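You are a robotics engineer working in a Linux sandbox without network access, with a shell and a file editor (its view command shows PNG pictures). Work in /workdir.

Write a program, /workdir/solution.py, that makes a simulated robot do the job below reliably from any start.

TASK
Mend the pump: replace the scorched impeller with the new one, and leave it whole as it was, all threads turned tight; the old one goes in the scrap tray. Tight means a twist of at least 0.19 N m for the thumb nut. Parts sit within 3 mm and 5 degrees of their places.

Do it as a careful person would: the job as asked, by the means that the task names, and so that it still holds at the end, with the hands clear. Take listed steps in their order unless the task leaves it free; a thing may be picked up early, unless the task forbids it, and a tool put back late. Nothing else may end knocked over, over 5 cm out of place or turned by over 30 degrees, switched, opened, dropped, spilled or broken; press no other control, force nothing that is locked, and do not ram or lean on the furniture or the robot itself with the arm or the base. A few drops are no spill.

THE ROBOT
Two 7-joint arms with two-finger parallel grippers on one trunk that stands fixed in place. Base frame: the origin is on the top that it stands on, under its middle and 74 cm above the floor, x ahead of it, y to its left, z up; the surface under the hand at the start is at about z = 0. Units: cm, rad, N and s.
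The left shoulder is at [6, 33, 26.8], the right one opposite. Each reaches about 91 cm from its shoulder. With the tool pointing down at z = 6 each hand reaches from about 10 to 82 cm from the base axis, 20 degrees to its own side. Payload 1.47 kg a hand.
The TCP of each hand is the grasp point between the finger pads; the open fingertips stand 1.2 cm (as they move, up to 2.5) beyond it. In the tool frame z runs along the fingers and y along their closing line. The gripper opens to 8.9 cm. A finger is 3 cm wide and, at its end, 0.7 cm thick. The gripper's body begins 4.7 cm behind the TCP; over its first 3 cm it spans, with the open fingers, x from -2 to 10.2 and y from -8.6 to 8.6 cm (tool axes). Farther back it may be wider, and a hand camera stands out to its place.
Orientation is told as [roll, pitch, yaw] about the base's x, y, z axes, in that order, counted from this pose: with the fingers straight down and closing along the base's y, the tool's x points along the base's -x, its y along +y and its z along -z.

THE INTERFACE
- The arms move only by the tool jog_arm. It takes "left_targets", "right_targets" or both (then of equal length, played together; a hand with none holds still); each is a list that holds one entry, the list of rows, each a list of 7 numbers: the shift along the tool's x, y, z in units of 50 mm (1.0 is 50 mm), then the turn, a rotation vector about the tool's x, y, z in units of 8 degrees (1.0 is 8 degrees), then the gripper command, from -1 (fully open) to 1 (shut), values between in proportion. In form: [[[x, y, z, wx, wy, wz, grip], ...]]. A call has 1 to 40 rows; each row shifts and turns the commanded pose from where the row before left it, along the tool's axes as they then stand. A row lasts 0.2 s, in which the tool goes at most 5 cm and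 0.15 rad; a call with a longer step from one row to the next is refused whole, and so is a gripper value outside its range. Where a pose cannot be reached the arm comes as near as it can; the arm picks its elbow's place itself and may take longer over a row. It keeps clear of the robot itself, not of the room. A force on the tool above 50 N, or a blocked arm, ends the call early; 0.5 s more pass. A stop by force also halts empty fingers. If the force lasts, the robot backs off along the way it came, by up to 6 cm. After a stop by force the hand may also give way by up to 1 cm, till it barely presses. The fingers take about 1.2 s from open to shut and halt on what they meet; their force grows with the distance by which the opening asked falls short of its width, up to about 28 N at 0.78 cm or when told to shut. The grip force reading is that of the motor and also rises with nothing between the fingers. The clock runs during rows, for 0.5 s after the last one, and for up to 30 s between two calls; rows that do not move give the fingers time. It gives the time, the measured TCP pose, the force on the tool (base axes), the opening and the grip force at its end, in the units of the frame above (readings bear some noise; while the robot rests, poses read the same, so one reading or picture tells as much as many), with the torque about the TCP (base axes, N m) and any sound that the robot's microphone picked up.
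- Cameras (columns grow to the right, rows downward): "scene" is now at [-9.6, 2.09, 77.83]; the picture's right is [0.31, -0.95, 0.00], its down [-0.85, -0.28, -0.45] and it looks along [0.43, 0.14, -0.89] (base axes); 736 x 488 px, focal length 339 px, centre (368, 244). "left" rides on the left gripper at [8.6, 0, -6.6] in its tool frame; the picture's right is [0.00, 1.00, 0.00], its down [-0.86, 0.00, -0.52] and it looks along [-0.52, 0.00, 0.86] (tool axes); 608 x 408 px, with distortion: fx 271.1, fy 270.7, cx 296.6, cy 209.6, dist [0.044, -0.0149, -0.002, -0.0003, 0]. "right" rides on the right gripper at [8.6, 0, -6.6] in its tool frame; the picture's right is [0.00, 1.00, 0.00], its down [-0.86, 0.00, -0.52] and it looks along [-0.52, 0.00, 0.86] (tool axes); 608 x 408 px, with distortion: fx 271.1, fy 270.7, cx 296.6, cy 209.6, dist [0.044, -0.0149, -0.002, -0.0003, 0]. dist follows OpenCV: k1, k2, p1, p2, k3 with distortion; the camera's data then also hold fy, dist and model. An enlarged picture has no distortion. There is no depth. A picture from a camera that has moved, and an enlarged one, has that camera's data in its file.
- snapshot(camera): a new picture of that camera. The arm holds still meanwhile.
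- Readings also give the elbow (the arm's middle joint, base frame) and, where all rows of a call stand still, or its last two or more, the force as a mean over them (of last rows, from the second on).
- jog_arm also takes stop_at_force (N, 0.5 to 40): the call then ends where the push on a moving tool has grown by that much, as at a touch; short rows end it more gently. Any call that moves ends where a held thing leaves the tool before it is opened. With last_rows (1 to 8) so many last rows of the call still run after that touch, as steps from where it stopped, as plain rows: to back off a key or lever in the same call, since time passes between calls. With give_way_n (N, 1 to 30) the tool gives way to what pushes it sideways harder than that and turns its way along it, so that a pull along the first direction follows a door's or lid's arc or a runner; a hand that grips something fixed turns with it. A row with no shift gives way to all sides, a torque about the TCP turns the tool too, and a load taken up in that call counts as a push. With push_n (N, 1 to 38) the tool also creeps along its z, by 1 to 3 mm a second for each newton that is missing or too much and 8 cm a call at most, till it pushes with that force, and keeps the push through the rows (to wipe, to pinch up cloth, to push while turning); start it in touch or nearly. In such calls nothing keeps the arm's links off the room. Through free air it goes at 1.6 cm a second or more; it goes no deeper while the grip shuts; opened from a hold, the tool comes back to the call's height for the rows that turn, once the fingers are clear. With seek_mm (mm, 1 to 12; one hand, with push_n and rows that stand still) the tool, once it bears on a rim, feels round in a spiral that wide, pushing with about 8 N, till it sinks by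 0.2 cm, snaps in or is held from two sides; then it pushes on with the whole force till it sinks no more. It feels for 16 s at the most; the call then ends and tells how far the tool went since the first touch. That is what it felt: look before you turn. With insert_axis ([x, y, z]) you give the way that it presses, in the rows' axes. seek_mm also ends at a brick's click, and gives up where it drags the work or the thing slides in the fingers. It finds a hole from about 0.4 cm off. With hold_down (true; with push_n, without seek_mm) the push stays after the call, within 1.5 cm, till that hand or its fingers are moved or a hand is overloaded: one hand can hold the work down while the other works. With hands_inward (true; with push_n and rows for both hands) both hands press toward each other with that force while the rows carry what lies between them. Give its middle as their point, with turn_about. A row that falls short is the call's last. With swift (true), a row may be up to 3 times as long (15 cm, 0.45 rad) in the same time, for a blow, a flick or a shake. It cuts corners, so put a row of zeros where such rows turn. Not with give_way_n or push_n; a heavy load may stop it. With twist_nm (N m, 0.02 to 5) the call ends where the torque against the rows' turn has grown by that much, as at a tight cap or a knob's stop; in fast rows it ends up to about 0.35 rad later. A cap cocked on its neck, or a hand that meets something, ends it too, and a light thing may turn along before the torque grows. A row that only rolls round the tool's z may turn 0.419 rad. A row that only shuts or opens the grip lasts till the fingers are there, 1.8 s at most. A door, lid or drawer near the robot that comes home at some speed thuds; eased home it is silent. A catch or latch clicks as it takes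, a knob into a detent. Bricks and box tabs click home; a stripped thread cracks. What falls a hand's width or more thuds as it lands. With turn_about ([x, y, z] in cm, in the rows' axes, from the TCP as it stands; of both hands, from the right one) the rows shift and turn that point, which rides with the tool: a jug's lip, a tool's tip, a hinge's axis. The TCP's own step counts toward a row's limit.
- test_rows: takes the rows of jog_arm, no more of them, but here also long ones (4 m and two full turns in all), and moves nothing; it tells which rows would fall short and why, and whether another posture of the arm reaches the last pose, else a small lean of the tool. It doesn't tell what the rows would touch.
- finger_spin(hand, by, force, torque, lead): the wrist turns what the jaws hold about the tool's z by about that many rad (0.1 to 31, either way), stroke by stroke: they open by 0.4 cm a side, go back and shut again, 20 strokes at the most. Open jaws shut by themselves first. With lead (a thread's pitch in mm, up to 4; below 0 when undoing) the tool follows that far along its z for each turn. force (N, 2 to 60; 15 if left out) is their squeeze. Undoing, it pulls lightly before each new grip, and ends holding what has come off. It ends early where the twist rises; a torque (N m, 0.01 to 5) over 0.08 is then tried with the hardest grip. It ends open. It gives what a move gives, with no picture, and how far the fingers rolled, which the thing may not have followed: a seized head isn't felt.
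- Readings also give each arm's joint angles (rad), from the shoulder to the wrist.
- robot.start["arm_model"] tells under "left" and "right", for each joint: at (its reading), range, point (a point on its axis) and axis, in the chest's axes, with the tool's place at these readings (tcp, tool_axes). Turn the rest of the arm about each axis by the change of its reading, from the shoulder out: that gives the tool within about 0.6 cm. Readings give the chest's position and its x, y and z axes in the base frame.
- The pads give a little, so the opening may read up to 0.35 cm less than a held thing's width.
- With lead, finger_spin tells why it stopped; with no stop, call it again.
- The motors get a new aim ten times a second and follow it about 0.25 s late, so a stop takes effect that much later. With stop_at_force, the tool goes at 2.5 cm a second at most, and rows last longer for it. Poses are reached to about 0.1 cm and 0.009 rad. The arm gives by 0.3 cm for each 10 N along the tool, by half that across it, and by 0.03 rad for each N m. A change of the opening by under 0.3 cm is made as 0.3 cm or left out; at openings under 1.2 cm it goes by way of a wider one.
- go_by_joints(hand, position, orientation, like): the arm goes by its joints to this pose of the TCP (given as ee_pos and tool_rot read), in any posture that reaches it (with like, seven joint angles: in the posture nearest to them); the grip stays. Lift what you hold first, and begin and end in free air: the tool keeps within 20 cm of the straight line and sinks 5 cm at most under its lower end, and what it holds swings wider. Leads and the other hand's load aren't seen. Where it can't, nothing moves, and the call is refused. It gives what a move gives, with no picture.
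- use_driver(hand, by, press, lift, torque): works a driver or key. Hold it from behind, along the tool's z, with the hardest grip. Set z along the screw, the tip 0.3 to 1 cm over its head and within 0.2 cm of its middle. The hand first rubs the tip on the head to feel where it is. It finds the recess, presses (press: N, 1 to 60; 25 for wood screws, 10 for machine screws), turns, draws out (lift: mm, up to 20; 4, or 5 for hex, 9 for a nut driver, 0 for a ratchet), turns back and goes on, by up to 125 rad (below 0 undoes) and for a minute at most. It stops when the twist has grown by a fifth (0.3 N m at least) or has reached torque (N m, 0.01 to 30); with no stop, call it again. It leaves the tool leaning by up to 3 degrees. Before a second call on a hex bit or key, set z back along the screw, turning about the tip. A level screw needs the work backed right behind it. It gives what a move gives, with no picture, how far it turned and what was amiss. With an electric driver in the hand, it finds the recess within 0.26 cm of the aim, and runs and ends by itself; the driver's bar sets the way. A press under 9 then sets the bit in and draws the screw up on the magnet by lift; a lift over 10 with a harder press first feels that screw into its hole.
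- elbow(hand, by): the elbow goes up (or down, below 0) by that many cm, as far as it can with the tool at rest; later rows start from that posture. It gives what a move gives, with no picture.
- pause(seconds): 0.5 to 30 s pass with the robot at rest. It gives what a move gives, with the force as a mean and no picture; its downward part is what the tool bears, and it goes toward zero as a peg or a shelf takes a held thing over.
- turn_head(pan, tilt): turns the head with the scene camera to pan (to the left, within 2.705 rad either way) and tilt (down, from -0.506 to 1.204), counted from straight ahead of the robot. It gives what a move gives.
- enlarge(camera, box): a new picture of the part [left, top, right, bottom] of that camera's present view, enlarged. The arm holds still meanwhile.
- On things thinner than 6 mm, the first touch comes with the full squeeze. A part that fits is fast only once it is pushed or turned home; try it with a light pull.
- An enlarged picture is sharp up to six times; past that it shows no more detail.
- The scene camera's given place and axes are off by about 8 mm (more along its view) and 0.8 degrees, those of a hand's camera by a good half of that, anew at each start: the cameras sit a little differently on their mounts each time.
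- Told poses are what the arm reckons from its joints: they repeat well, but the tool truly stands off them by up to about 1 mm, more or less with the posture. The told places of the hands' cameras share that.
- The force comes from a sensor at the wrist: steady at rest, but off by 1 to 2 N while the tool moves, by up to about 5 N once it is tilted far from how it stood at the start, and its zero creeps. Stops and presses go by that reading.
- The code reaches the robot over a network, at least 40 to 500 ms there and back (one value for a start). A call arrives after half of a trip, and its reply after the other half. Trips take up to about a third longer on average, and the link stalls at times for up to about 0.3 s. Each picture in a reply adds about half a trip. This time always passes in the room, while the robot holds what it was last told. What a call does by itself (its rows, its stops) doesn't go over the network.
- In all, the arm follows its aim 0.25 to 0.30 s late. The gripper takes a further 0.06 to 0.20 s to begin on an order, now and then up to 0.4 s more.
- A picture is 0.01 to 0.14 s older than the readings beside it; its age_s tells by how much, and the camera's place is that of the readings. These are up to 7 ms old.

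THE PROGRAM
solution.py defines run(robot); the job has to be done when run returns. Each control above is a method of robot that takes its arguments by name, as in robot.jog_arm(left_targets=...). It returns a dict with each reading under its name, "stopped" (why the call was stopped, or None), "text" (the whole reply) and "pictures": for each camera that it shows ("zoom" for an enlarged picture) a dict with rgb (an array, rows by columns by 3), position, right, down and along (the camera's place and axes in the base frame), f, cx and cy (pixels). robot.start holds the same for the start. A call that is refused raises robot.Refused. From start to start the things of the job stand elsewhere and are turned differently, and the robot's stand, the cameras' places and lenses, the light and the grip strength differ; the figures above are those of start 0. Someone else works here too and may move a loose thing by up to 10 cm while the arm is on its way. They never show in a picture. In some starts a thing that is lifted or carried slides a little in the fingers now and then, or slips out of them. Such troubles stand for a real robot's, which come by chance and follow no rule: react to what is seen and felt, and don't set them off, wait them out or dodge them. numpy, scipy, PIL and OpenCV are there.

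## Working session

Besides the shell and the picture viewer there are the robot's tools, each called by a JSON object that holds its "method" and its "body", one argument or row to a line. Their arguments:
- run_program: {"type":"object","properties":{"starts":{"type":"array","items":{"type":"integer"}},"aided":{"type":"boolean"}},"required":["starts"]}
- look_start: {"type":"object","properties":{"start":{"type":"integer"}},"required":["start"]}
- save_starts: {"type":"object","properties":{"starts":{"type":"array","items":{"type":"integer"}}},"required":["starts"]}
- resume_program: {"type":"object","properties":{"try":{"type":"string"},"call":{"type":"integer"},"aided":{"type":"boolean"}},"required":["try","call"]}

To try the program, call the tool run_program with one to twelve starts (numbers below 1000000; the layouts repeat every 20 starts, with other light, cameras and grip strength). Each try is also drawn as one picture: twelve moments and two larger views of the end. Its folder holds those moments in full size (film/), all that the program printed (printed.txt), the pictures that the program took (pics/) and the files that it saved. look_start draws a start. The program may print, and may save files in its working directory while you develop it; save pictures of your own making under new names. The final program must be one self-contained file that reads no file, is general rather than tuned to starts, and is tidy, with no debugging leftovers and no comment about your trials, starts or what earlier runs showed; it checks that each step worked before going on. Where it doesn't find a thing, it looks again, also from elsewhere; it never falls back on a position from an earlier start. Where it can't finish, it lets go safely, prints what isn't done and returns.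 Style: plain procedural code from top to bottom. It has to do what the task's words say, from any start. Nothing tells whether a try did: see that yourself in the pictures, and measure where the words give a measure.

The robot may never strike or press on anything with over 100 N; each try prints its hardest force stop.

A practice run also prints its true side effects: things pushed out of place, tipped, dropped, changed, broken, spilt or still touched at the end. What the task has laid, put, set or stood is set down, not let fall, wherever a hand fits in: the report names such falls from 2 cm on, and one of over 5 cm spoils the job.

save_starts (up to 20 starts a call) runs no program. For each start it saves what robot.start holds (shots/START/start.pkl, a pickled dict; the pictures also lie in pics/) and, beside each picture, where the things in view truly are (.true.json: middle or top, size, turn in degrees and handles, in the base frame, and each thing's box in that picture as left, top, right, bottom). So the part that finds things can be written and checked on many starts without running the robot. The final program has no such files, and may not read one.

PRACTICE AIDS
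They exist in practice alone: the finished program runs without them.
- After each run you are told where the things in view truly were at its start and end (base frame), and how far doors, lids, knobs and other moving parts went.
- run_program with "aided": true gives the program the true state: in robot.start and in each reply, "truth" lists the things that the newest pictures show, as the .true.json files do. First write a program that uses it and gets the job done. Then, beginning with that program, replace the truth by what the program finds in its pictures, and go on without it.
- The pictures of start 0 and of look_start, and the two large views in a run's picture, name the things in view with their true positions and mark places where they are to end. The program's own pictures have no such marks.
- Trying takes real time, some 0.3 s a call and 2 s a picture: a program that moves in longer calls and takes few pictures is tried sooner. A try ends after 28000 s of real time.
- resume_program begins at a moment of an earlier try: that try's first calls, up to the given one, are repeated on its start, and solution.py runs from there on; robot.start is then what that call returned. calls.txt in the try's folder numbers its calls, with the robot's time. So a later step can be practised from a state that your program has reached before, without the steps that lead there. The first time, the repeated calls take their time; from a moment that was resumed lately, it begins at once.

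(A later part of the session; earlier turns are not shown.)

```bash
cd /workdir; cat dev/src/50_parts.py
```

```text
# ---------------------------------------------------------------- finding, taking and setting down

def outline_of(job, part):
    return part_points(part.kind, stud_offsets(job) if part is job.cover else ())


def look_at(job, hand, part, base, reach):
    return look(job, hand, base + [0, 0, part.kind.height * 0.7], 2 * (part.kind.reach + reach) + 2)


def fit_standing(job, view, part, base, reach, rise=0.0, upside_down=False):
    """The pose of the part as it stands within reach and rise of base, and the share of its edges that are seen.
    To a camera whose mount isn't measured, it may seem to stand higher or lower than it does."""
    kind, mount, keyed = part.kind, job.mount[view.camera], part is job.cover
    if upside_down:
        points = rings = ring_points([(0, 0, kind.height - z, radius) for radius, z, _ in [BORE] + kind.cylinders])
    else:
        points = outline_of(job, part)
        rings = ring_points([(0, 0, z, radius) for radius, z in kind.rings + [kind.cylinders[-1][:2]]])
    rise = max(rise, 0 if mount.any() else 0.8)
    pose = best_match(view, mount, rings, [pose_at(base + [0, 0, z]) for z in np.arange(-rise, rise + 0.1, 0.4)], reach)
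    if keyed:
        pose = best_match(view, mount, points[-3:], [pose + pose_at(yaw=yaw) for yaw in range(-180, 180)], 0.1)
    pose, share = fit_pose(job, view, points, pose, 0.5, rise, 3 * keyed)
    colour = colour_share(job, view, kind.colour, pose[:3] + [0, 0, kind.height], kind.radius * 0.7)
    trace("sight", part.name, "down" if upside_down else "", pose[:4], share, colour)
    return pose_at(pose[:3] if mount.any() else at_height(pose, base[2]), pose[3]), share * (keyed or colour > 0.25)


def is_another(job, part, place):
    """Whether another part is known to be there that could be taken for this one; any bore looks black."""
    return any(apart(place, other.place) < other.kind.radius for other in job.parts
               if other is not part and other.where == "bench" and other.place is not None
               and part.kind.colour in (other.kind.colour, "black"))


def find_near(job, hand, part, base, reach):
    """Whether the part is within reach of base; if so, it is noted how it rests there.
    Its round edges tell when it stands; where they leave doubt, other ways to rest are tried.
    An impeller that fits none of them well is handled as if it lay upside down."""
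    kind, view = part.kind, look_at(job, hand, part, base, reach)
    fits = {tilt: fit_standing(job, view, part, base, reach, 1.2 * (base[2] > 1), tilt > 0)
            for tilt in kind.tilts if tilt % 180 == 0}
    tilt = max(fits, key=lambda tilt: fits[tilt][1])
    pose, share = fits[tilt]
    found = resting(pose[:3], pose[3], tilt, [0, 0, kind.height - kind.waist], askew=base[2] > 1)
    if kind is COVER and share < 0.5:
        found = match_overturned_cover(job, view, base, reach + 2) if base[2] < 1 else None
        found = found or match_raised(job, view, kind, base, reach + 2)
    elif kind is not COVER and share < 0.7 and base[2] > 1:
        found = match_raised(job, view, kind, base, reach)
    elif kind is not COVER and share < 0.7:
        shape = match_shape(job, view, part, base, reach)
        if shape is not None and shape["tilt"] % 180:
            found = shape
        elif shape is not None and share < 0.4 and kind.radius > 2:
            found = resting(shape["place"], 0, 180, [0, 0, kind.height - kind.waist])
        elif share < (0.64 if shape is None else 0.4):
            found = None
    if found is None or (kind is BUSH and is_another(job, part, found["place"])):
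        return False
    vars(part).update(found)
    return True


def likely_places(job, part):
    """Where the part was last; then where views from ever farther off show something like it, and
    the pump's top if the part was near that. Each place comes up twice at most."""
    pump, tried = job.pump.place, []
    last = pump if part.place is None else part.place
    on_pump = [at_height(pump, PUMP.rim)] * int(part.place is not None and apart(last, pump) < 20)
    if part.place is not None:
        yield on_pump[0] if last[2] < 1 and apart(last, pump) < 4 else last
    nearby = (survey(job, hand) for hand in HANDS if apart(job.aim[hand][0], last) < 15)
    for view in itertools.chain(nearby, views_around(job)):
        places = [on_floor(job, place) for place in spot_part(job, view, part.kind)
                  if (apart(place, pump) < 45 or apart(place, last) < 20) and apart(place, pump) > 4
                  and read_map(job.headroom, place[None])[0] > -4 and not is_another(job, part, place)]
        places = [place for looks in (0, 1) for place in places[:1] + on_pump + places[1:]
                  if sum(apart(place, other) < 2 for other in tried) == looks][:4]
        tried += places
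        yield from sorted(places, key=lambda place: apart(place, last) > 15)


def hover(job, point, wanted):
    """Brings the wanted hand, or else the other one, high over a point. Gives that hand, or None.
    It stays nearer the pump where it would come close to something unknown or to the bench's far end.
    Beside the pump, the camera goes to the outside so that the pump hides nothing."""
    inwards = (job.pump.place - point) / max(apart(point, job.pump.place), 14)
    for shift, hand in itertools.product((0, 7, 14), (wanted, OTHER[wanted])):
        place = at_height(point + shift * inwards, 0)
        distance, bearing = polar(job, hand, place)
        if not 20 < distance < 72 or place[1] < LEAST_Y[hand]:
            continue
        if read_map(job.headroom, place[None])[0] < 3 or place[0] > BENCH[job.bare][:, 0].max() - 12:
            continue
        rest(job, OTHER[hand])
        swings = [present_swing(job, hand), math.copysign(150, present_swing(job, hand))]
        if point[2] < 1 and apart(point, job.pump.place) < 10:
            swings.insert(0, swing_at(job, hand, place, yaw_of(inwards)))
        for swing in np.clip(swings, -150, 150):
            poses = route(job, hand, place, swing + bearing - 180)[:-1]
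            if can_reach(job, hand, poses):
                break
        follow(job, hand, poses)
        if apart(job.aim[hand][0], place) < 6:
            survey(job, hand)
            return hand
    return None


def locate(job, part, wanted="right"):
    """Finds a loose part from above and notes how it rests."""
    for guess in likely_places(job, part):
        hand = hover(job, guess, wanted)
        if hand and find_near(job, hand, part, guess, 3.8 if guess[2] > 5 else 2.5):
            redraw_map(job)
            return
    raise Unfinished(f"the {part.name} was not found")


def ways_to_take(part):
    """Leans, each with the yaws that suit the part (None: any), the best first."""
    if part.tilt % 180 == 0:
        return [(lean, None) for lean in ((part.kind.tipping[0],) if part.tilt else ()) + LEANS]
    turns = [(0, 180)] if part.kind is COVER else [(0, 180), (90, -90), range(15, 360, 30)]
    return [(part.kind.tipping[0], [part.yaw])] + [(lean, np.add(part.yaw, some)) for lean in LEANS for some in turns]


def approach(job, part, wanted, passed_over, least_gaps):
    """Brings a hand close to a loose part, if possible the wanted one, upright and with room to spare.
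    It passes over so many ways that seem to do. Gives the hand with its yaw and lean, or None."""
    for least_gap, hand, (lean, yaws) in itertools.product(least_gaps, (wanted, OTHER[wanted]), ways_to_take(part)):
        stations = [(part.place, part, 0, lean)]
        if part is job.cover and hand == "right" and not (lean or part.tilt or part.askew):
            stations.append((part.home, job.pump, -part.yaw, 0))
        if not roomy_yaws(job, hand, part, stations, least_gap, yaws):
            continue
        rest(job, OTHER[hand])
        if lean:
            rest(job, hand)
        job.opening[hand] = opening_for(hand, part)
        yaw = choose_yaw(job, hand, part, stations, least_gap, yaws)
        passed_over -= yaw is not None
        if yaw is None or passed_over >= 0:
            continue
        place, axes = grasp_pose(part, part.place, yaw, lean)
        if get_to(job, hand, place - 6 * axes[:, 2], yaw, lean):
            trace("approach", hand, yaw, lean, part.tilt, station_gap(job, hand, part, part.place, part, yaw, lean))
            if hand not in job.wood:
                survey(job, hand)
            return hand, yaw, lean
    return None


def close_on(job, hand, part):
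    """Goes in along the fingers and grips the part; notes how it sits in the hand."""
    yaw, lean = tool_angles(job.aim[hand][1])
    place, axes = grasp_pose(part, part.place, yaw, lean)
    move(job, hand, place - 6 * axes[:, 2], axes)
    stopped = move(job, hand, place, step=1, stop_at_force=5)
    if stopped:
        move(job, hand, job.aim[hand][0] - 0.25 * axes[:, 2])
    near = not stopped or (part.where == "bench" and np.linalg.norm(job.aim[hand][0] - place) < 1)
    width = set_fingers(job, hand, 0) if near else 0
    trace("grip", part.name, stopped and np.linalg.norm(job.aim[hand][0] - place), width)
    if not (0.7 if part.tilt else part.kind.width - 0.6) < width < part.kind.width + 1.4:
        let_go(job, hand, part)
        return False
    place, axes = measured_pose(job, hand)
    part.offset = axes.T @ (part.place + part.waist * bool(part.tilt) - place) * [1, 0, 1]
    part.turn, part.gripped_width = wrap(part.yaw - yaw), width
    job.held = hand, part
    return True


def let_go(job, hand, part):
    """Opens the fingers and draws them back clear of the part."""
    job.held = None
    set_fingers(job, hand, opening_for(hand, part))
    place, axes = job.aim[hand]
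    move(job, hand, place - 6 * axes[:, 2], step=2)


def draw_out(job, hand, part, yaw, lean):
    """Draws the held part back the way the hand came, and out from under the pump's lugs."""
    place, axes = job.aim[hand]
    place = place - 6 * axes[:, 2]
    move(job, hand, place, step=1.5)
    distance = apart(part.place, job.pump.place)
    if part.place[2] < 5:
        overlap = max(PUMP.reach + part.kind.reach - distance, 0)
        place = place + at_height(part.place - job.pump.place, 0) * overlap / distance
    move(job, hand, place, tool_axes(yaw, lean), step=1.5)
    part.cant = np.zeros(3)


def make_room(job, part):
    """Looks again at the parts close by this one, which may have been knocked away; if they are
    all still there, it moves the taller ones. Gives whether anything has changed."""
    crowd = [other for other in job.parts if other is not part and other.where == "bench" and other.place is not None
             and apart(other.place, part.place) < other.kind.reach + part.kind.reach + 4]
    for other, place in [(other, other.place) for other in crowd]:
        locate(job, other)
        if apart(other.place, place) > 1:
            return True
    taller = [other for other in crowd if other.kind.height > part.kind.height]
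    for other in taller:
        take_from_bench(job, other, "right")
        set_aside(job, "right", other, ["right"])
    return bool(taller)


def stand_up(job, hand, part, lean):
    """Tips the held part towards upright by leaning the hand over, and sets it down. If the hand
    couldn't take it the right way for that, it lays the part on a free spot where it can."""
    first, last = part.kind.tipping
    turn = part.turn if part.tilt % 180 else 0
    if abs(turn) < 14 and lean == first:
        set_aside(job, hand, part, [hand], [(0, last)])
    else:
        set_aside(job, hand, part, {hand, "right"}, [(0, lean), (turn, first)])


def take_from_bench(job, part, wanted):
    """Ends with the part in the wanted hand. Unless it is scrap, it is held upright, so one that
    rests awkwardly is moved first."""
    misses = 0
    for _ in range(12):
        locate(job, part, wanted)
        way = approach(job, part, wanted, max(misses - 1, 0), (0.5, 0.3, 0.1))
        if way is None and make_room(job, part):
            continue
        way = way or approach(job, part, wanted, max(misses - 1, 0), (-0.1, -0.3))
        if way is None:
            raise Unfinished(f"no hand can get at the {part.name}")
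        (hand, yaw, lean), tilt = way, part.tilt
        if not (tilt or part.askew) and (not find_near(job, hand, part, part.place, 1.5) or part.tilt):
            continue
        misses = 0 if close_on(job, hand, part) else misses + 1
        if misses:
            continue
        draw_out(job, hand, part, yaw, lean)
        if hand == wanted and (part is job.old or not (tilt or lean or part.askew)):
            part.askew |= lean != 0
            return
        if tilt and part is not job.old:
            stand_up(job, hand, part, lean)
        else:
            set_aside(job, hand, part, {hand, wanted}, [(0, lean)])
    raise Unfinished(f"the {part.name} could not be picked up")


def lay_over(job, hand, yaw):
    """Lowers the cover's held ear in an arc round its far edge, which bears on the bench;
    the ear turns between the pads."""
    start, axes = job.aim[hand]
    first = math.asin(min(start[2] / COVER.hang, 1))
    for angle in np.linspace(first, math.asin((tip_depth(axes) + 0.3) / COVER.hang), 8)[1:]:
        place = start + COVER.hang * (math.cos(angle) - math.cos(first)) * heading(yaw)
        stopped = move(job, hand, at_height(place, COVER.hang * math.sin(angle)), step=0.5, stop_at_force=15)
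        trace("lay over", job.aim[hand][0], job.now[hand + "_wrist_force"], stopped)
        if stopped:
            return


def set_down(job, hand, part, base, yaw, lean):
    """Lowers the held part till it touches, and lets go. False if it met something on the way."""
    axes = tool_axes(yaw, lean)
    place = base + [0, 0, part.kind.hang if part.tilt else 0] - axes @ part.offset
    above = place + [0, 0, 1.3 + 2 * part.askew]
    if not get_to(job, hand, above + [0, 0, 4.7], yaw, lean) or move(job, hand, above, step=1, stop_at_force=5):
        return False
    lowest = base[2] + tip_depth(axes) if part.tilt else place[2] - 0.6
    move(job, hand, at_height(place, lowest), step=0.1, stop_at_force=2)
    trace("set down", part.name, job.aim[hand][0][2] - place[2], job.aim[hand][0][2] - tip_depth(axes))
    if part is job.cover and part.tilt and lean == COVER.tipping[1]:
        lay_over(job, hand, yaw)
    part.where, part.place = "bench", base
    let_go(job, hand, part)
    return True


def set_aside(job, hand, part, hands, holds=((0, 0),)):
    """Sets the held part on a free spot that these hands can reach, and sees that it is there.
    holds: the turn and lean of the hand that sets it down, then of one that is to take it again."""
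    spots, lean = free_spots(job, part, hands), holds[0][1]
    for least_gap, spot in itertools.product((2.0, 0.5, 0.1), spots):
        yaw = choose_yaw(job, hand, part, [(spot, part, *hold) for hold in holds], least_gap)
        if yaw is not None and set_down(job, hand, part, spot, yaw, lean):
            if lean > 30:
                rest(job, hand)
            if not part.tilt and (lean > 30 or not find_near(job, hand, part, spot, 1.2)):
                locate(job, part, hand)
            return
    raise Unfinished(f"there is no room to set the {part.name} down")
```

```bash
cd /workdir; cat dev/src/60_pump.py dev/src/70_run.py; cat dev/tail.py; cat dev/stress.py
```

```text
# ---------------------------------------------------------------- work on the pump

def find_pump(job):
    """Finds the pump, then measures it and the right hand's camera from several sides."""
    rest(job, "left")
    for view in views_around(job):
        found = spot_pump(job, view)
        if found is None:
            continue
        rest(job, "left")
        get_to(job, "right", at_height(found[0], 33), -90)
        close = spot_pump(job, survey(job, "right"))
        if close is None:
            continue
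        middle, views = close[0], []
        for shift, yaw in (([0, 0, 27], -90), ([0, -6.5, 20], -90), ([5, 0, 19], -90),
                           ([0, 0, 18.5], -170), ([0, 0, 18.5], -255)):
            move(job, "right", middle + shift, tool_axes(yaw))
            views.append(look(job, "right", middle + [0, 0, 12], 20 if shift[2] > 25 else 14))
        values, share = fit_pump(job, views, *close)
        trace("pump", values, share)
        if share > 0.5:
            break
    else:
        raise Unfinished("the pump was not found")
    job.mount["right"] = values[:6]
    job.pump.place = at_height(values[6:8], 0)
    if view.camera == "scene":
        job.mount["scene"][:3] += view.axes.T @ (job.pump.place - found[0])
    for part in job.parts:
        part.home = at_height(job.pump.place, part.kind.seat)
    for nut, angle in zip(job.nuts, values[8:]):
        nut.home = nut.home + STUD_RADIUS * heading(angle)
    for part in job.parts:
        part.place = part.home if part.where == "pump" else None
    for view in views:
        add_to_map(job, view)
    survey(job, "scene")


def find_spare(job):
    """Makes sure of the new impeller before the pump is opened."""
    rest(job, "right")
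    locate(job, job.new)


def hover_over_home(job, part, yaw=None):
    if yaw is None:
        yaw = choose_yaw(job, "right", part, [(part.home, job.pump, 0, 0)])
    if yaw is None or not get_to(job, "right", part.home + [0, 0, part.kind.grasp + 6], yaw):
        raise Unfinished(f"the {part.name}'s place on the pump is out of reach")


def is_home(job, part):
    """Seen at a slant from over its place, a part that sits too high seems shifted.
    A nut counts as home anywhere along its thread."""
    pose, share = fit_standing(job, look_at(job, "right", part, part.home, 1.0), part, part.home, 1.0)
    return share > 0.5 and apart(pose[:3], part.home) < (0.8 if part.kind is NUT else 0.25) and abs(pose[3]) < 4


def note_in_pump(job, part, fitted):
    vars(part).update(resting(part.home), where="pump" if fitted else "bench")


def find_dropped(job):
    """Opens the empty hand and sees whether the part has dropped back into its place or elsewhere."""
    hand, part = job.held
    print(f"The {part.name} has slipped out of the hand.")
    place = job.aim[hand][0]
    let_go(job, hand, part)
    vars(part).update(resting(on_floor(job, place)), where="bench")
    if hand == "right" and apart(place, part.home) < 10 and hover(job, part.home, hand) == hand and is_home(job, part):
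        note_in_pump(job, part, True)
        return
    locate(job, part, hand)


def lift_off(job, part):
    """Draws the held part up off its shaft or studs."""
    top = at_height(job.aim["right"][0], part.kind.rim + part.kind.grasp + 1.2)
    for _ in range(3):
        if not move(job, "right", top, step=0.4, stop_at_force=12):
            note_in_pump(job, part, False)
            return True
        ease_sideways(job)
    return False


def force(job):
    return np.array(job.now["right_wrist_force"], float)


def ease_sideways(job):
    """Shifts the hand by as much as the side force bends the arm."""
    move(job, "right", job.aim["right"][0] + np.clip(0.015 * at_height(force(job), 0), -0.15, 0.15))


def take_from_pump(job, part):
    rest(job, "left")
    job.opening["right"] = part.kind.opening
    for _ in range(3):
        hover_over_home(job, part)
        if is_home(job, part) and close_on(job, "right", part):
            if not lift_off(job, part):
                raise Unfinished(f"the {part.name} is stuck in the pump")
            return
    raise Unfinished(f"the {part.name} could not be taken off the pump")


def remove(job, part):
    """Takes a nut, the cover or the bush off the pump and stands it on the bench.
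    One that has slipped stays where it lies, unless it is in the way there."""
    if part.where == "bench":
        if part.place[2] < TRAY.floor / 2 and apart(part.place, job.pump.place) > PUMP.reach + part.kind.reach:
            return
        take_from_bench(job, part, "right")
    elif part.kind is NUT:
        undo_nut(job, part)
    else:
        take_from_pump(job, part)
    set_aside(job, "right", part, ["right"])


def measure_hold(job, part):
    """Sees how far the part has slid down in the fingers, and how the cover is turned in them.
    False if it doesn't look upright."""
    place, axes = measured_pose(job, "right")
    yaw, mount, keyed = tool_angles(axes)[0], job.mount["right"], part is job.cover
    base, points = place + axes @ part.offset, outline_of(job, part)
    view = look(job, "right", base + [0, 0, part.kind.height * 0.6], 2 * part.kind.reach + 3)
    poses = [pose_at(base + [0, 0, z], yaw + part.turn) for z in np.arange(-0.88, 0.21, 0.04)]
    pose = best_match(view, mount, points[:len(part.kind.rings)], poses, 0)
    if keyed:
        pose = best_match(view, mount, points[-3:], [pose + pose_at(yaw=turn) for turn in np.arange(-20, 20, 0.5)], 0)
    pose, share = fit_pose(job, view, points, pose, 0.05, 0.3, 3 * keyed)
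    trace("hold", part.name, axes.T @ (pose[:3] - base), wrap(pose[3] - yaw - part.turn), share)
    if share > 0.5:
        part.offset = part.offset + axes.T @ (pose[:3] - base) * [keyed, 0, 1]
        part.turn = pose[3] - yaw
    return share > 0.5


def held_base(job, part):
    place, axes = measured_pose(job, "right")
    return place + axes @ part.offset


def aim_held(job, part, base, axes):
    """Brings the held part's underside to base, correcting by the measured pose."""
    move(job, "right", base - axes @ part.offset, axes, step=0.5, stop_at_force=5)
    error = at_height(base - held_base(job, part), 0)
    if np.linalg.norm(error) > 0.06:
        move(job, "right", job.aim["right"][0] + error)


def slide_on(job, part, yaw, depth):
    """Lowers the held part over its shaft or studs down to that height, feeling for the way in."""
    kind = part.kind
    if not get_to(job, "right", at_height(part.home, kind.rim + kind.grasp + 3), yaw):
        return False
    for x, y in FEEL_AROUND:
        if not measure_hold(job, part) and (x or y):
            break
        axes = tool_axes(-part.turn if part is job.cover else yaw)
        aim_held(job, part, at_height(part.home, kind.rim + 0.8) + axes @ [x, y, 0], axes)
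        move(job, "right", job.aim["right"][0] - [0, 0, kind.rim + 1.3 - depth], step=0.1, stop_at_force=3)
        slack = 0.25
        trace("down", part.name, (x, y), at_height(held_base(job, part) - part.home, held_base(job, part)[2] - depth), force(job))
        if held_base(job, part)[2] > depth + slack:
            if "it sank" in (jog(job, "right", still_rows(job, "right", 10), push_n=6, seek_mm=3) or ""):
                slack = 0.5
            job.aim["right"] = measured_pose(job, "right")
            trace("seek", slack, at_height(held_base(job, part) - part.home, held_base(job, part)[2] - depth), force(job))
        base = held_base(job, part)
        if base[2] < depth + slack and apart(base, part.home) < 0.5:
            note_in_pump(job, part, True)
            return True
        if not lift_off(job, part):
            raise Unfinished(f"the {part.name} is stuck in the pump")
    return False


def refit(job, part):
    """Puts the new impeller, the bush or the cover into its place on the pump."""
    for _ in range(5):
        if part.where == "pump":
            return
        take_from_bench(job, part, "right")
        yaw = -part.turn if part is job.cover else choose_yaw(job, "right", part, [(part.home, job.pump, 0, 0)])
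        if yaw is None or not slide_on(job, part, yaw, part.kind.seat):
            set_aside(job, "right", part, ["right"])
            continue
        let_go(job, "right", part)
        hover_over_home(job, part, yaw)
        note_in_pump(job, part, is_home(job, part))
    raise Unfinished(f"the {part.name} would not go into its place")


# ---------------------------------------------------------------- the thumb nuts

def stroke_range(job, nut):
    """The least and the most yaw of the widest arc through which the hand can turn this nut."""
    if nut.arc is None:
        job.opening["right"] = nut.kind.opening
        place = nut.home + [0, 0, nut.kind.grasp]
        first = polar(job, "right", place)[1] - 180 - MAX_SWING
        yaws = [yaw for yaw in first + np.arange(0, 2 * MAX_SWING + 1, 20)
                if clearance(job, place, tool_axes(yaw), nut.kind.opening, job.pump) > 0.5
                and can_reach(job, "right", route(job, "right", place, yaw))]
        arc = max(np.split(yaws, np.flatnonzero(np.diff(yaws) > 21) + 1), key=len)
        if len(arc) < 5:
            raise Unfinished(f"the hand has no room to turn the {nut.name}")
        nut.arc = arc[0] + 8, arc[-1] - 8
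        trace("arc", nut.name, nut.arc)
    return nut.arc


def roll_to(job, nut, yaw):
    """Rows that roll the hand over this nut to that yaw."""
    return roll_rows(job, "right", present_swing(job, "right") - swing_at(job, "right", nut.home, yaw))


def turn_nut(job, nut, yaw, **options):
    """Rolls the held nut to that yaw and counts how far it has risen on its thread."""
    swing = present_swing(job, "right")
    stopped = jog(job, "right", roll_to(job, nut, yaw), **options)
    nut.rise += THREAD_PITCH * (present_swing(job, "right") - swing) / 360
    return stopped


def regrip(job, nut, yaw):
    """Lets go of the nut, rolls back to that yaw and grips again.
    Gives the wrist's upward force and twist with nothing held."""
    job.opening["right"] = nut.kind.opening
    place = nut.home + [0, 0, nut.kind.grasp + np.clip(nut.rise, 0, THREAD_START - nut.kind.seat)]
    upright = rows_through(job, "right", [(place, tool_axes(tool_angles(job.aim["right"][1])[0]))])
    jog(job, "right", still_rows(job, "right", 1) + upright + roll_to(job, nut, yaw))
    unloaded = force(job)[2], job.now["right_torque"][2]
    set_fingers(job, "right", 0)
    return unloaded


def turn_slowly(job, unloaded, limit, angle):
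    """Turns the held nut in small steps, by that angle at most, till its twist at rest reaches
    the limit. Gives the twists felt."""
    twists = [0.0, 0.0]
    for _ in range(0, int(angle), 3):
        jog(job, "right", roll_rows(job, "right", 3) + still_rows(job, "right", 1))
        twists.append(job.now["right_torque"][2] - unloaded)
        if twists[-1] >= limit:
            break
    trace("twists", np.array(twists[2:]))
    return twists


def is_on_thread(job, unloaded):
    """Tries the held nut with a light pull."""
    place, axes = job.aim["right"]
    pull = rows_through(job, "right", [(place + [0, 0, 0.45], axes)], step=0.25)
    jog(job, "right", pull + still_rows(job, "right", 2))
    trace("pull", force(job), unloaded)
    if force(job)[2] - unloaded > -3.5:
        return False
    move(job, "right", place)
    return True


def grip_nut(job, nut, yaw):
    """Takes hold of a nut on its stud. Gives the wrist's upward force and twist with nothing held."""
    job.opening["right"] = nut.kind.opening
    for _ in range(3):
        hover_over_home(job, nut, yaw)
        unloaded = force(job)[2], job.now["right_torque"][2]
        if close_on(job, "right", nut):
            return unloaded
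    raise Unfinished(f"the {nut.name} could not be gripped")


def undo_nut(job, nut):
    """Ends with the nut in the hand, clear of its stud."""
    rest(job, "left")
    least, most = stroke_range(job, nut)
    unloaded = grip_nut(job, nut, (least + most) / 2)[0]
    for _ in range(int(14 * 360 / (most - least))):
        turn_nut(job, nut, most)
        if not is_on_thread(job, unloaded) and lift_off(job, nut):
            trace("undone", nut.name, nut.rise)
            nut.offset = np.array([0, 0, nut.kind.grasp])
            return
        unloaded = regrip(job, nut, least)[0]
    raise Unfinished(f"the {nut.name} does not come off")


def start_nut(job, nut, yaw):
    """Ends with the nut in the hand, resting on the start of its thread."""
    for _ in range(5):
        take_from_bench(job, nut, "right")
        if slide_on(job, nut, yaw, THREAD_START):
            move(job, "right", job.aim["right"][0] - [0, 0, 0.1])
            nut.rise = THREAD_START - nut.kind.seat
            return
        set_aside(job, "right", nut, ["right"])
    raise Unfinished(f"the {nut.name} would not go onto its stud")


def gets_snug(job, nut):
    """Turns the held nut down, stroke by stroke, till it bears on something."""
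    least, most = stroke_range(job, nut)
    for _ in range(int(14 * 360 / (most - least))):
        stopped = turn_nut(job, nut, least, twist_nm=SNUG)
        trace("stroke", nut.rise, force(job), job.now["right_torque"], stopped and stopped[:50])
        unloaded = regrip(job, nut, most)[1]
        if stopped and turn_slowly(job, unloaded, SNUG, 24)[-1] >= SNUG:
            return True
    return False


def run_nut_down(job, nut):
    """A nut that gets snug before it has gone most of its thread is taken off and started anew."""
    yaw = np.mean(stroke_range(job, nut))
    for _ in range(3):
        if nut.where == "pump":
            grip_nut(job, nut, yaw)
        else:
            start_nut(job, nut, yaw)
        snug = gets_snug(job, nut)
        let_go(job, "right", nut)
        trace("snug", snug, nut.rise)
        if snug and nut.rise < 0.27:
            return
        remove(job, nut)
    raise Unfinished(f"the {nut.name} does not run down onto the cover")


def gets_tight(job, nut):
    """Turns the nut till the wrist feels that it is tight."""
    least, most = stroke_range(job, nut)
    twists = []
    for _ in range(4):
        unloaded = grip_nut(job, nut, (least + most) / 2)[1]
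        twists += turn_slowly(job, unloaded, TIGHT, min((most - least) / 2, 90))
        let_go(job, "right", nut)
        if twists[-1] >= TIGHT or sorted(twists)[-3] >= TIGHT_ENOUGH:
            print(f"The {nut.name} is tight at {max(twists):.2f} N m.")
            return True
    return False


def tighten_nuts(job):
    loose = [nut.name for nut in job.nuts if not gets_tight(job, nut)]
    if loose:
        raise Unfinished("the wrist does not feel that these are tight: " + ", ".join(loose))


# ---------------------------------------------------------------- the scrap tray

def find_tray(job):
    job.tray.place = None
    if not any(job.tray.place is not None for _ in views_around(job)):
        raise Unfinished("the scrap tray was not found")


def way_into_tray(job, hand):
    """A place on the tray's floor, with a yaw and a lean, that this hand can reach; or None."""
    corners = [job.tray.place + 2.2 * heading(job.tray.yaw + turn) for turn in (45, 135, 225, 315)]
    handiest = min(corners, key=lambda corner: abs(polar(job, hand, corner)[0] - 45))
    for base, lean in ((job.tray.place, 0), (handiest, 0), (handiest, 15)):
        base = on_floor(job, base)
        yaw = choose_yaw(job, hand, job.old, [(base, job.old, 0, lean)])
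        if yaw is not None:
            return base, yaw, lean
    return None


def lies_in_tray(job, hand, part):
    """Looks into the tray from above, and notes it if the part is there."""
    move(job, hand, at_height(job.aim[hand][0], max(job.aim[hand][0][2], TRAVEL_HEIGHT)))
    if any(outside_tray(job, place) < -1 for place in spot_part(job, survey(job, hand), part.kind)):
        part.where = "tray"
    return part.where == "tray"


def scrap(job, part):
    """Lays the old impeller in the tray; what the right hand can't reach, the left one takes over.
    If it has slipped into the tray where no hand gets at it, it stays there."""
    if job.tray.place is None:
        find_tray(job)
    if part.where == "pump":
        take_from_pump(job, part)
    wanted = "right" if polar(job, "right", job.tray.place)[0] < 60 else "left"
    for _ in range(6):
        if job.held is None:
            try:
                take_from_bench(job, part, wanted)
            except Unfinished:
                hand = job.held is None and hover(job, job.tray.place, wanted)
                if hand and lies_in_tray(job, hand, part):
                    return
                raise
        hand = job.held[0]
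        way = way_into_tray(job, hand)
        if way is None:
            set_aside(job, hand, part, HANDS)
            wanted = OTHER[hand]
            continue
        base, yaw, lean = way
        get_to(job, hand, at_height(base, 18), yaw, lean)
        expected, view = job.tray.place, survey(job, hand)
        trace("tray", hand, way, job.tray.place, colour_share(job, view, "gold", base, 2.5))
        if apart(job.tray.place, expected) > 1.5:
            continue
        if colour_share(job, view, "gold", base, 2.5) < 0.8:
            set_aside(job, hand, part, HANDS)
            find_tray(job)
        elif set_down(job, hand, part, base, yaw, lean) and lies_in_tray(job, hand, part):
            return
    raise Unfinished("the old impeller could not be laid in the tray")


# ---------------------------------------------------------------- the job

def new_part(name, kind, where):
    """where: pump, tray, or bench for one that is loose. home: its place in the pump.
    offset, turn and gripped_width tell how it sits in the hand; arc and rise are a nut's."""
    part = SimpleNamespace(name=name, kind=kind, where=where, home=None, offset=None, turn=0.0,
                           gripped_width=0.0, arc=None, rise=0.0, **resting((0, 0, 0)))
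    part.place = None
    return part


def new_job(robot):
    job = SimpleNamespace(
        robot=robot, now=dict(robot.start), held=None, bumps=0, wood={},
        bare=np.zeros(BENCH.shape[:2], bool), room=np.zeros(BENCH.shape[:2]), headroom=np.zeros(BENCH.shape[:2]),
        mount={camera: np.zeros(6) for camera in (*HANDS, "scene")},
        pump=SimpleNamespace(place=None, kind=PUMP), tray=SimpleNamespace(place=None, yaw=0.0),
        nuts=[new_part(f"{order} thumb nut", NUT, "pump") for order in ("first", "second", "third")],
        cover=new_part("cover", COVER, "pump"), bush=new_part("thrust bush", BUSH, "pump"),
        old=new_part("old impeller", OLD_IMPELLER, "pump"), new=new_part("new impeller", NEW_IMPELLER, "bench"))
    job.parts = [*job.nuts, job.cover, job.bush, job.old, job.new]
    models = robot.start["arm_model"]
    job.first_pose = {hand: measured_pose(job, hand) for hand in HANDS}
    job.first_view = {camera: make_view(camera, picture) for camera, picture in robot.start["pictures"].items()}
    job.aim = dict(job.first_pose)
    job.opening = {hand: FULL_OPENING for hand in HANDS}
    job.shoulder = {hand: np.array(models[hand]["point"][0][:2], float) for hand in HANDS}
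    job.wrist_sense = {hand: np.sign(models[hand]["axis"][6][2]) for hand in HANDS}
    return job


def carry_out(job, step, *parts):
    """Does a step. After a slip it finds the part and takes the step up again."""
    for _ in range(12):
        try:
            return step(job, *parts)
        except Slipped:
            find_dropped(job)
    raise Unfinished("the part keeps slipping out of the hand")


def put_away(job, hand, part):
    """Sets the held part on a free spot or, where there is none, on whatever is under it."""
    try:
        set_aside(job, hand, part, [hand])
    except Unfinished:
        if job.held:
            move(job, hand, at_height(job.aim[hand][0], 2), step=0.5, stop_at_force=3)


def clear_hands(job):
    """Lets go of what a hand still holds, on the pump or on the bench, and moves both arms away."""
    troubles = Unfinished, Slipped, job.robot.Refused
    if job.held and job.held[1].where == "bench":
        with contextlib.suppress(*troubles):
            put_away(job, *job.held)
    if job.held:
        with contextlib.suppress(*troubles):
            let_go(job, *job.held)
    for hand in HANDS:
        try:
            rest(job, hand)
        except troubles as trouble:
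            print(f"The {hand} arm stays where it is: {trouble}")


def list_steps(job):
    return [("find the pump", find_pump),
            ("find the new impeller", find_spare),
            *[(f"take off the {part.name}", remove, part) for part in (*job.nuts, job.cover, job.bush)],
            ("lay the old impeller in the scrap tray", scrap, job.old),
            *[(f"fit the {part.name}", refit, part) for part in (job.new, job.bush, job.cover)],
            *[(f"run the {nut.name} down", run_nut_down, nut) for nut in job.nuts],
            ("tighten the thumb nuts", tighten_nuts)]


def run(robot):
    job = new_job(robot)
    steps = list_steps(job)
    for index, (_, step, *parts) in enumerate(steps):
        try:
            carry_out(job, step, *parts)
        except (Unfinished, robot.Refused) as trouble:
            print(f"Stopped: {trouble}. Not done: " + "; ".join(name for name, *_ in steps[index:]) + ".")
            break
    else:
        print("The pump is mended and the old impeller lies in the scrap tray.")
    clear_hands(job)


# ---- development only
import zlib, base64, builtins, pickle, re, traceback
np.set_printoptions(precision=2, suppress=True, linewidth=250)
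_J = {}
def trace(*a):
    job = _J.get('job')
    with open('log.txt', 'a') as f:
        builtins.print(f"[{_J.get('n',0)} {job.now['time']:.0f}s]" if job else '', *[round(x, 2) if isinstance(x, float) else x for x in a], file=f)
def print(*a):
    trace('PRINT', *a)
    if not re.search('is tight at', a[0]): builtins.print(*[str(x)[:160] for x in a])
_call = call
def call(job, control, **k):
    _J['n'] = _J.get('n', 0) + 1
    r = _call(job, control, **k)
    if r.get('stopped') and not re.search('by as much as was asked|torque grew|it sank', r['stopped']): trace('STOP', r['stopped'][:200])
    for l in r.get('text', '').split('\n'):
        if re.search('sound|thud|crack|click|heard|short', l): trace('TEXT', l[:200])
    return r
_can = can_reach
def can_reach(*a):
    _J['t'] = _J.get('t', 0) + 1; _J['n'] = _J.get('n', 0) + 1
    return _can(*a)
_new_job = new_job
def new_job(robot):
    if 'RESUME' in globals():
        d = pickle.loads(zlib.decompress(base64.b64decode(RESUME[1]))); _J['n'] = d.pop('n')
        _J['job'] = SimpleNamespace(robot=robot, **d)
        for part in d['parts']:
            part.kind = next(k for k in (NUT, COVER, BUSH, NEW_IMPELLER, OLD_IMPELLER) if k.colour == part.kind.colour and k.seat == part.kind.seat)
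            for k, v in vars(new_part('', NUT, '')).items():
                if not hasattr(part, k): setattr(part, k, v)
        d['pump'].kind = PUMP; _J['job'].bumps = 0
        if 'headroom' not in d: _J['job'].headroom = d['room']
    else: _J['job'] = _new_job(robot)
    return _J['job']
_list = list_steps
def list_steps(job):
    def w(i, name, f):
        def g(job, *p):
            trace('=====', i, name, 'tests', _J.get('t', 0))
            d = {k: v for k, v in vars(job).items() if k != 'robot'}
            d['now'] = {k: v for k, v in job.now.items() if k != 'pictures'}; d['n'] = _J.get('n', 0)
            d['first_view'] = {c: SimpleNamespace(**{**vars(v), 'rgb': np.zeros(v.rgb.shape[:2], bool)}) for c, v in job.first_view.items()}
            again = _J.setdefault('again', {}); again[i] = again.get(i, -1) + 1
            open(f'state{i}' + 'r' * again[i] + '.pkl', 'wb').write(zlib.compress(pickle.dumps(d)))
            try:
                if job.held and 'RESUME' in globals() and not _J.get('res'): _J['res'] = 1; find_dropped(job)
                return f(job, *p)
            except (Unfinished, Slipped, job.robot.Refused): raise
            except Exception: trace(traceback.format_exc()); raise
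        return g
    return [(n, w(i, n, f), *p) for i, (n, f, *p) in enumerate(_list(job))][RESUME[0] if 'RESUME' in globals() else 0:globals().get('UNTIL', 99)]
_look = look
def look(*a):
    v = _look(*a); _J['pic'] = _J['n']; return v
_fd = find_dropped
def find_dropped(job):
    trace('SLIP at', job.aim[job.held[0]][0], 'width', job.now[job.held[0] + '_width'])
    d = {k: v for k, v in vars(job).items() if k != 'robot'}
    d['now'] = {k: v for k, v in job.now.items() if k != 'pictures'}; d['n'] = _J.get('n', 0)
    d['first_view'] = {c: SimpleNamespace(**{**vars(v), 'rgb': np.zeros(v.rgb.shape[:2], bool)}) for c, v in job.first_view.items()}
    open(f'stateslip{d["n"]}.pkl', 'wb').write(zlib.compress(pickle.dumps(d)))
    part = job.held[1]
    _fd(job)
    trace('FOUND', part.name, part.where, part.place, part.tilt)
_sd = set_down
def set_down(job, hand, part, base, yaw, lean):
    r = _sd(job, hand, part, base, yaw, lean)
    if not r or lean > 30: trace('SETDOWN', r, hand, base, float(yaw), lean, 'at', job.aim[hand][0], 'elbow', np.array(job.now[hand + '_elbow']), 'F', np.array(job.now[hand + '_wrist_force']), str(job.now.get('stopped'))[:90])
    return r
_call2 = call
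def call(job, control, **k):
    t = job.now['time']; r = _call2(job, control, **k)
    for h in HANDS:
        flipped = job.now[h + '_joint angles'][5] < 0
        if flipped != _J.get('flip' + h, False): trace('FLIP', h, flipped, control, np.array(job.now[h + '_joint angles']), np.array(job.now[h + '_ee_pos']), round(job.now['time'] - t, 1))
        _J['flip' + h] = flipped
    return r
# ---- stress test: lets parts go in mid-carry
import random
_jog = jog
_ST = {}
def jog(job, hand, rows, **o):
    if job.held and job.held[0] == hand and not o:
        part = job.held[1]
        rng = _ST.setdefault('rng', random.Random(int(job.first_view['scene'].origin[0] * 1000) + SEED))
        key = 'nut' if part.kind is NUT else part.name.split()[-1]
        if _ST.get(part.name, 0) < MAXDROP and not part.tilt:
            for k, row in enumerate(rows):
                if rng.random() < np.linalg.norm(row[:3]) * 5 / STRESS[key]:
                    _ST[part.name] = _ST.get(part.name, 0) + 1
                    k = max(k - 1, 0)
                    job.opening[hand] = min(part.gripped_width + 1.2, 8.9)
                    g = grip_command(job.opening[hand])
                    _jog(job, hand, rows[:k] + [r[:6] + [g] for r in rows[k:k + 3]])
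                    trace('INJECT', part.name)
                    raise Slipped
    return _jog(job, hand, rows, **o)
```

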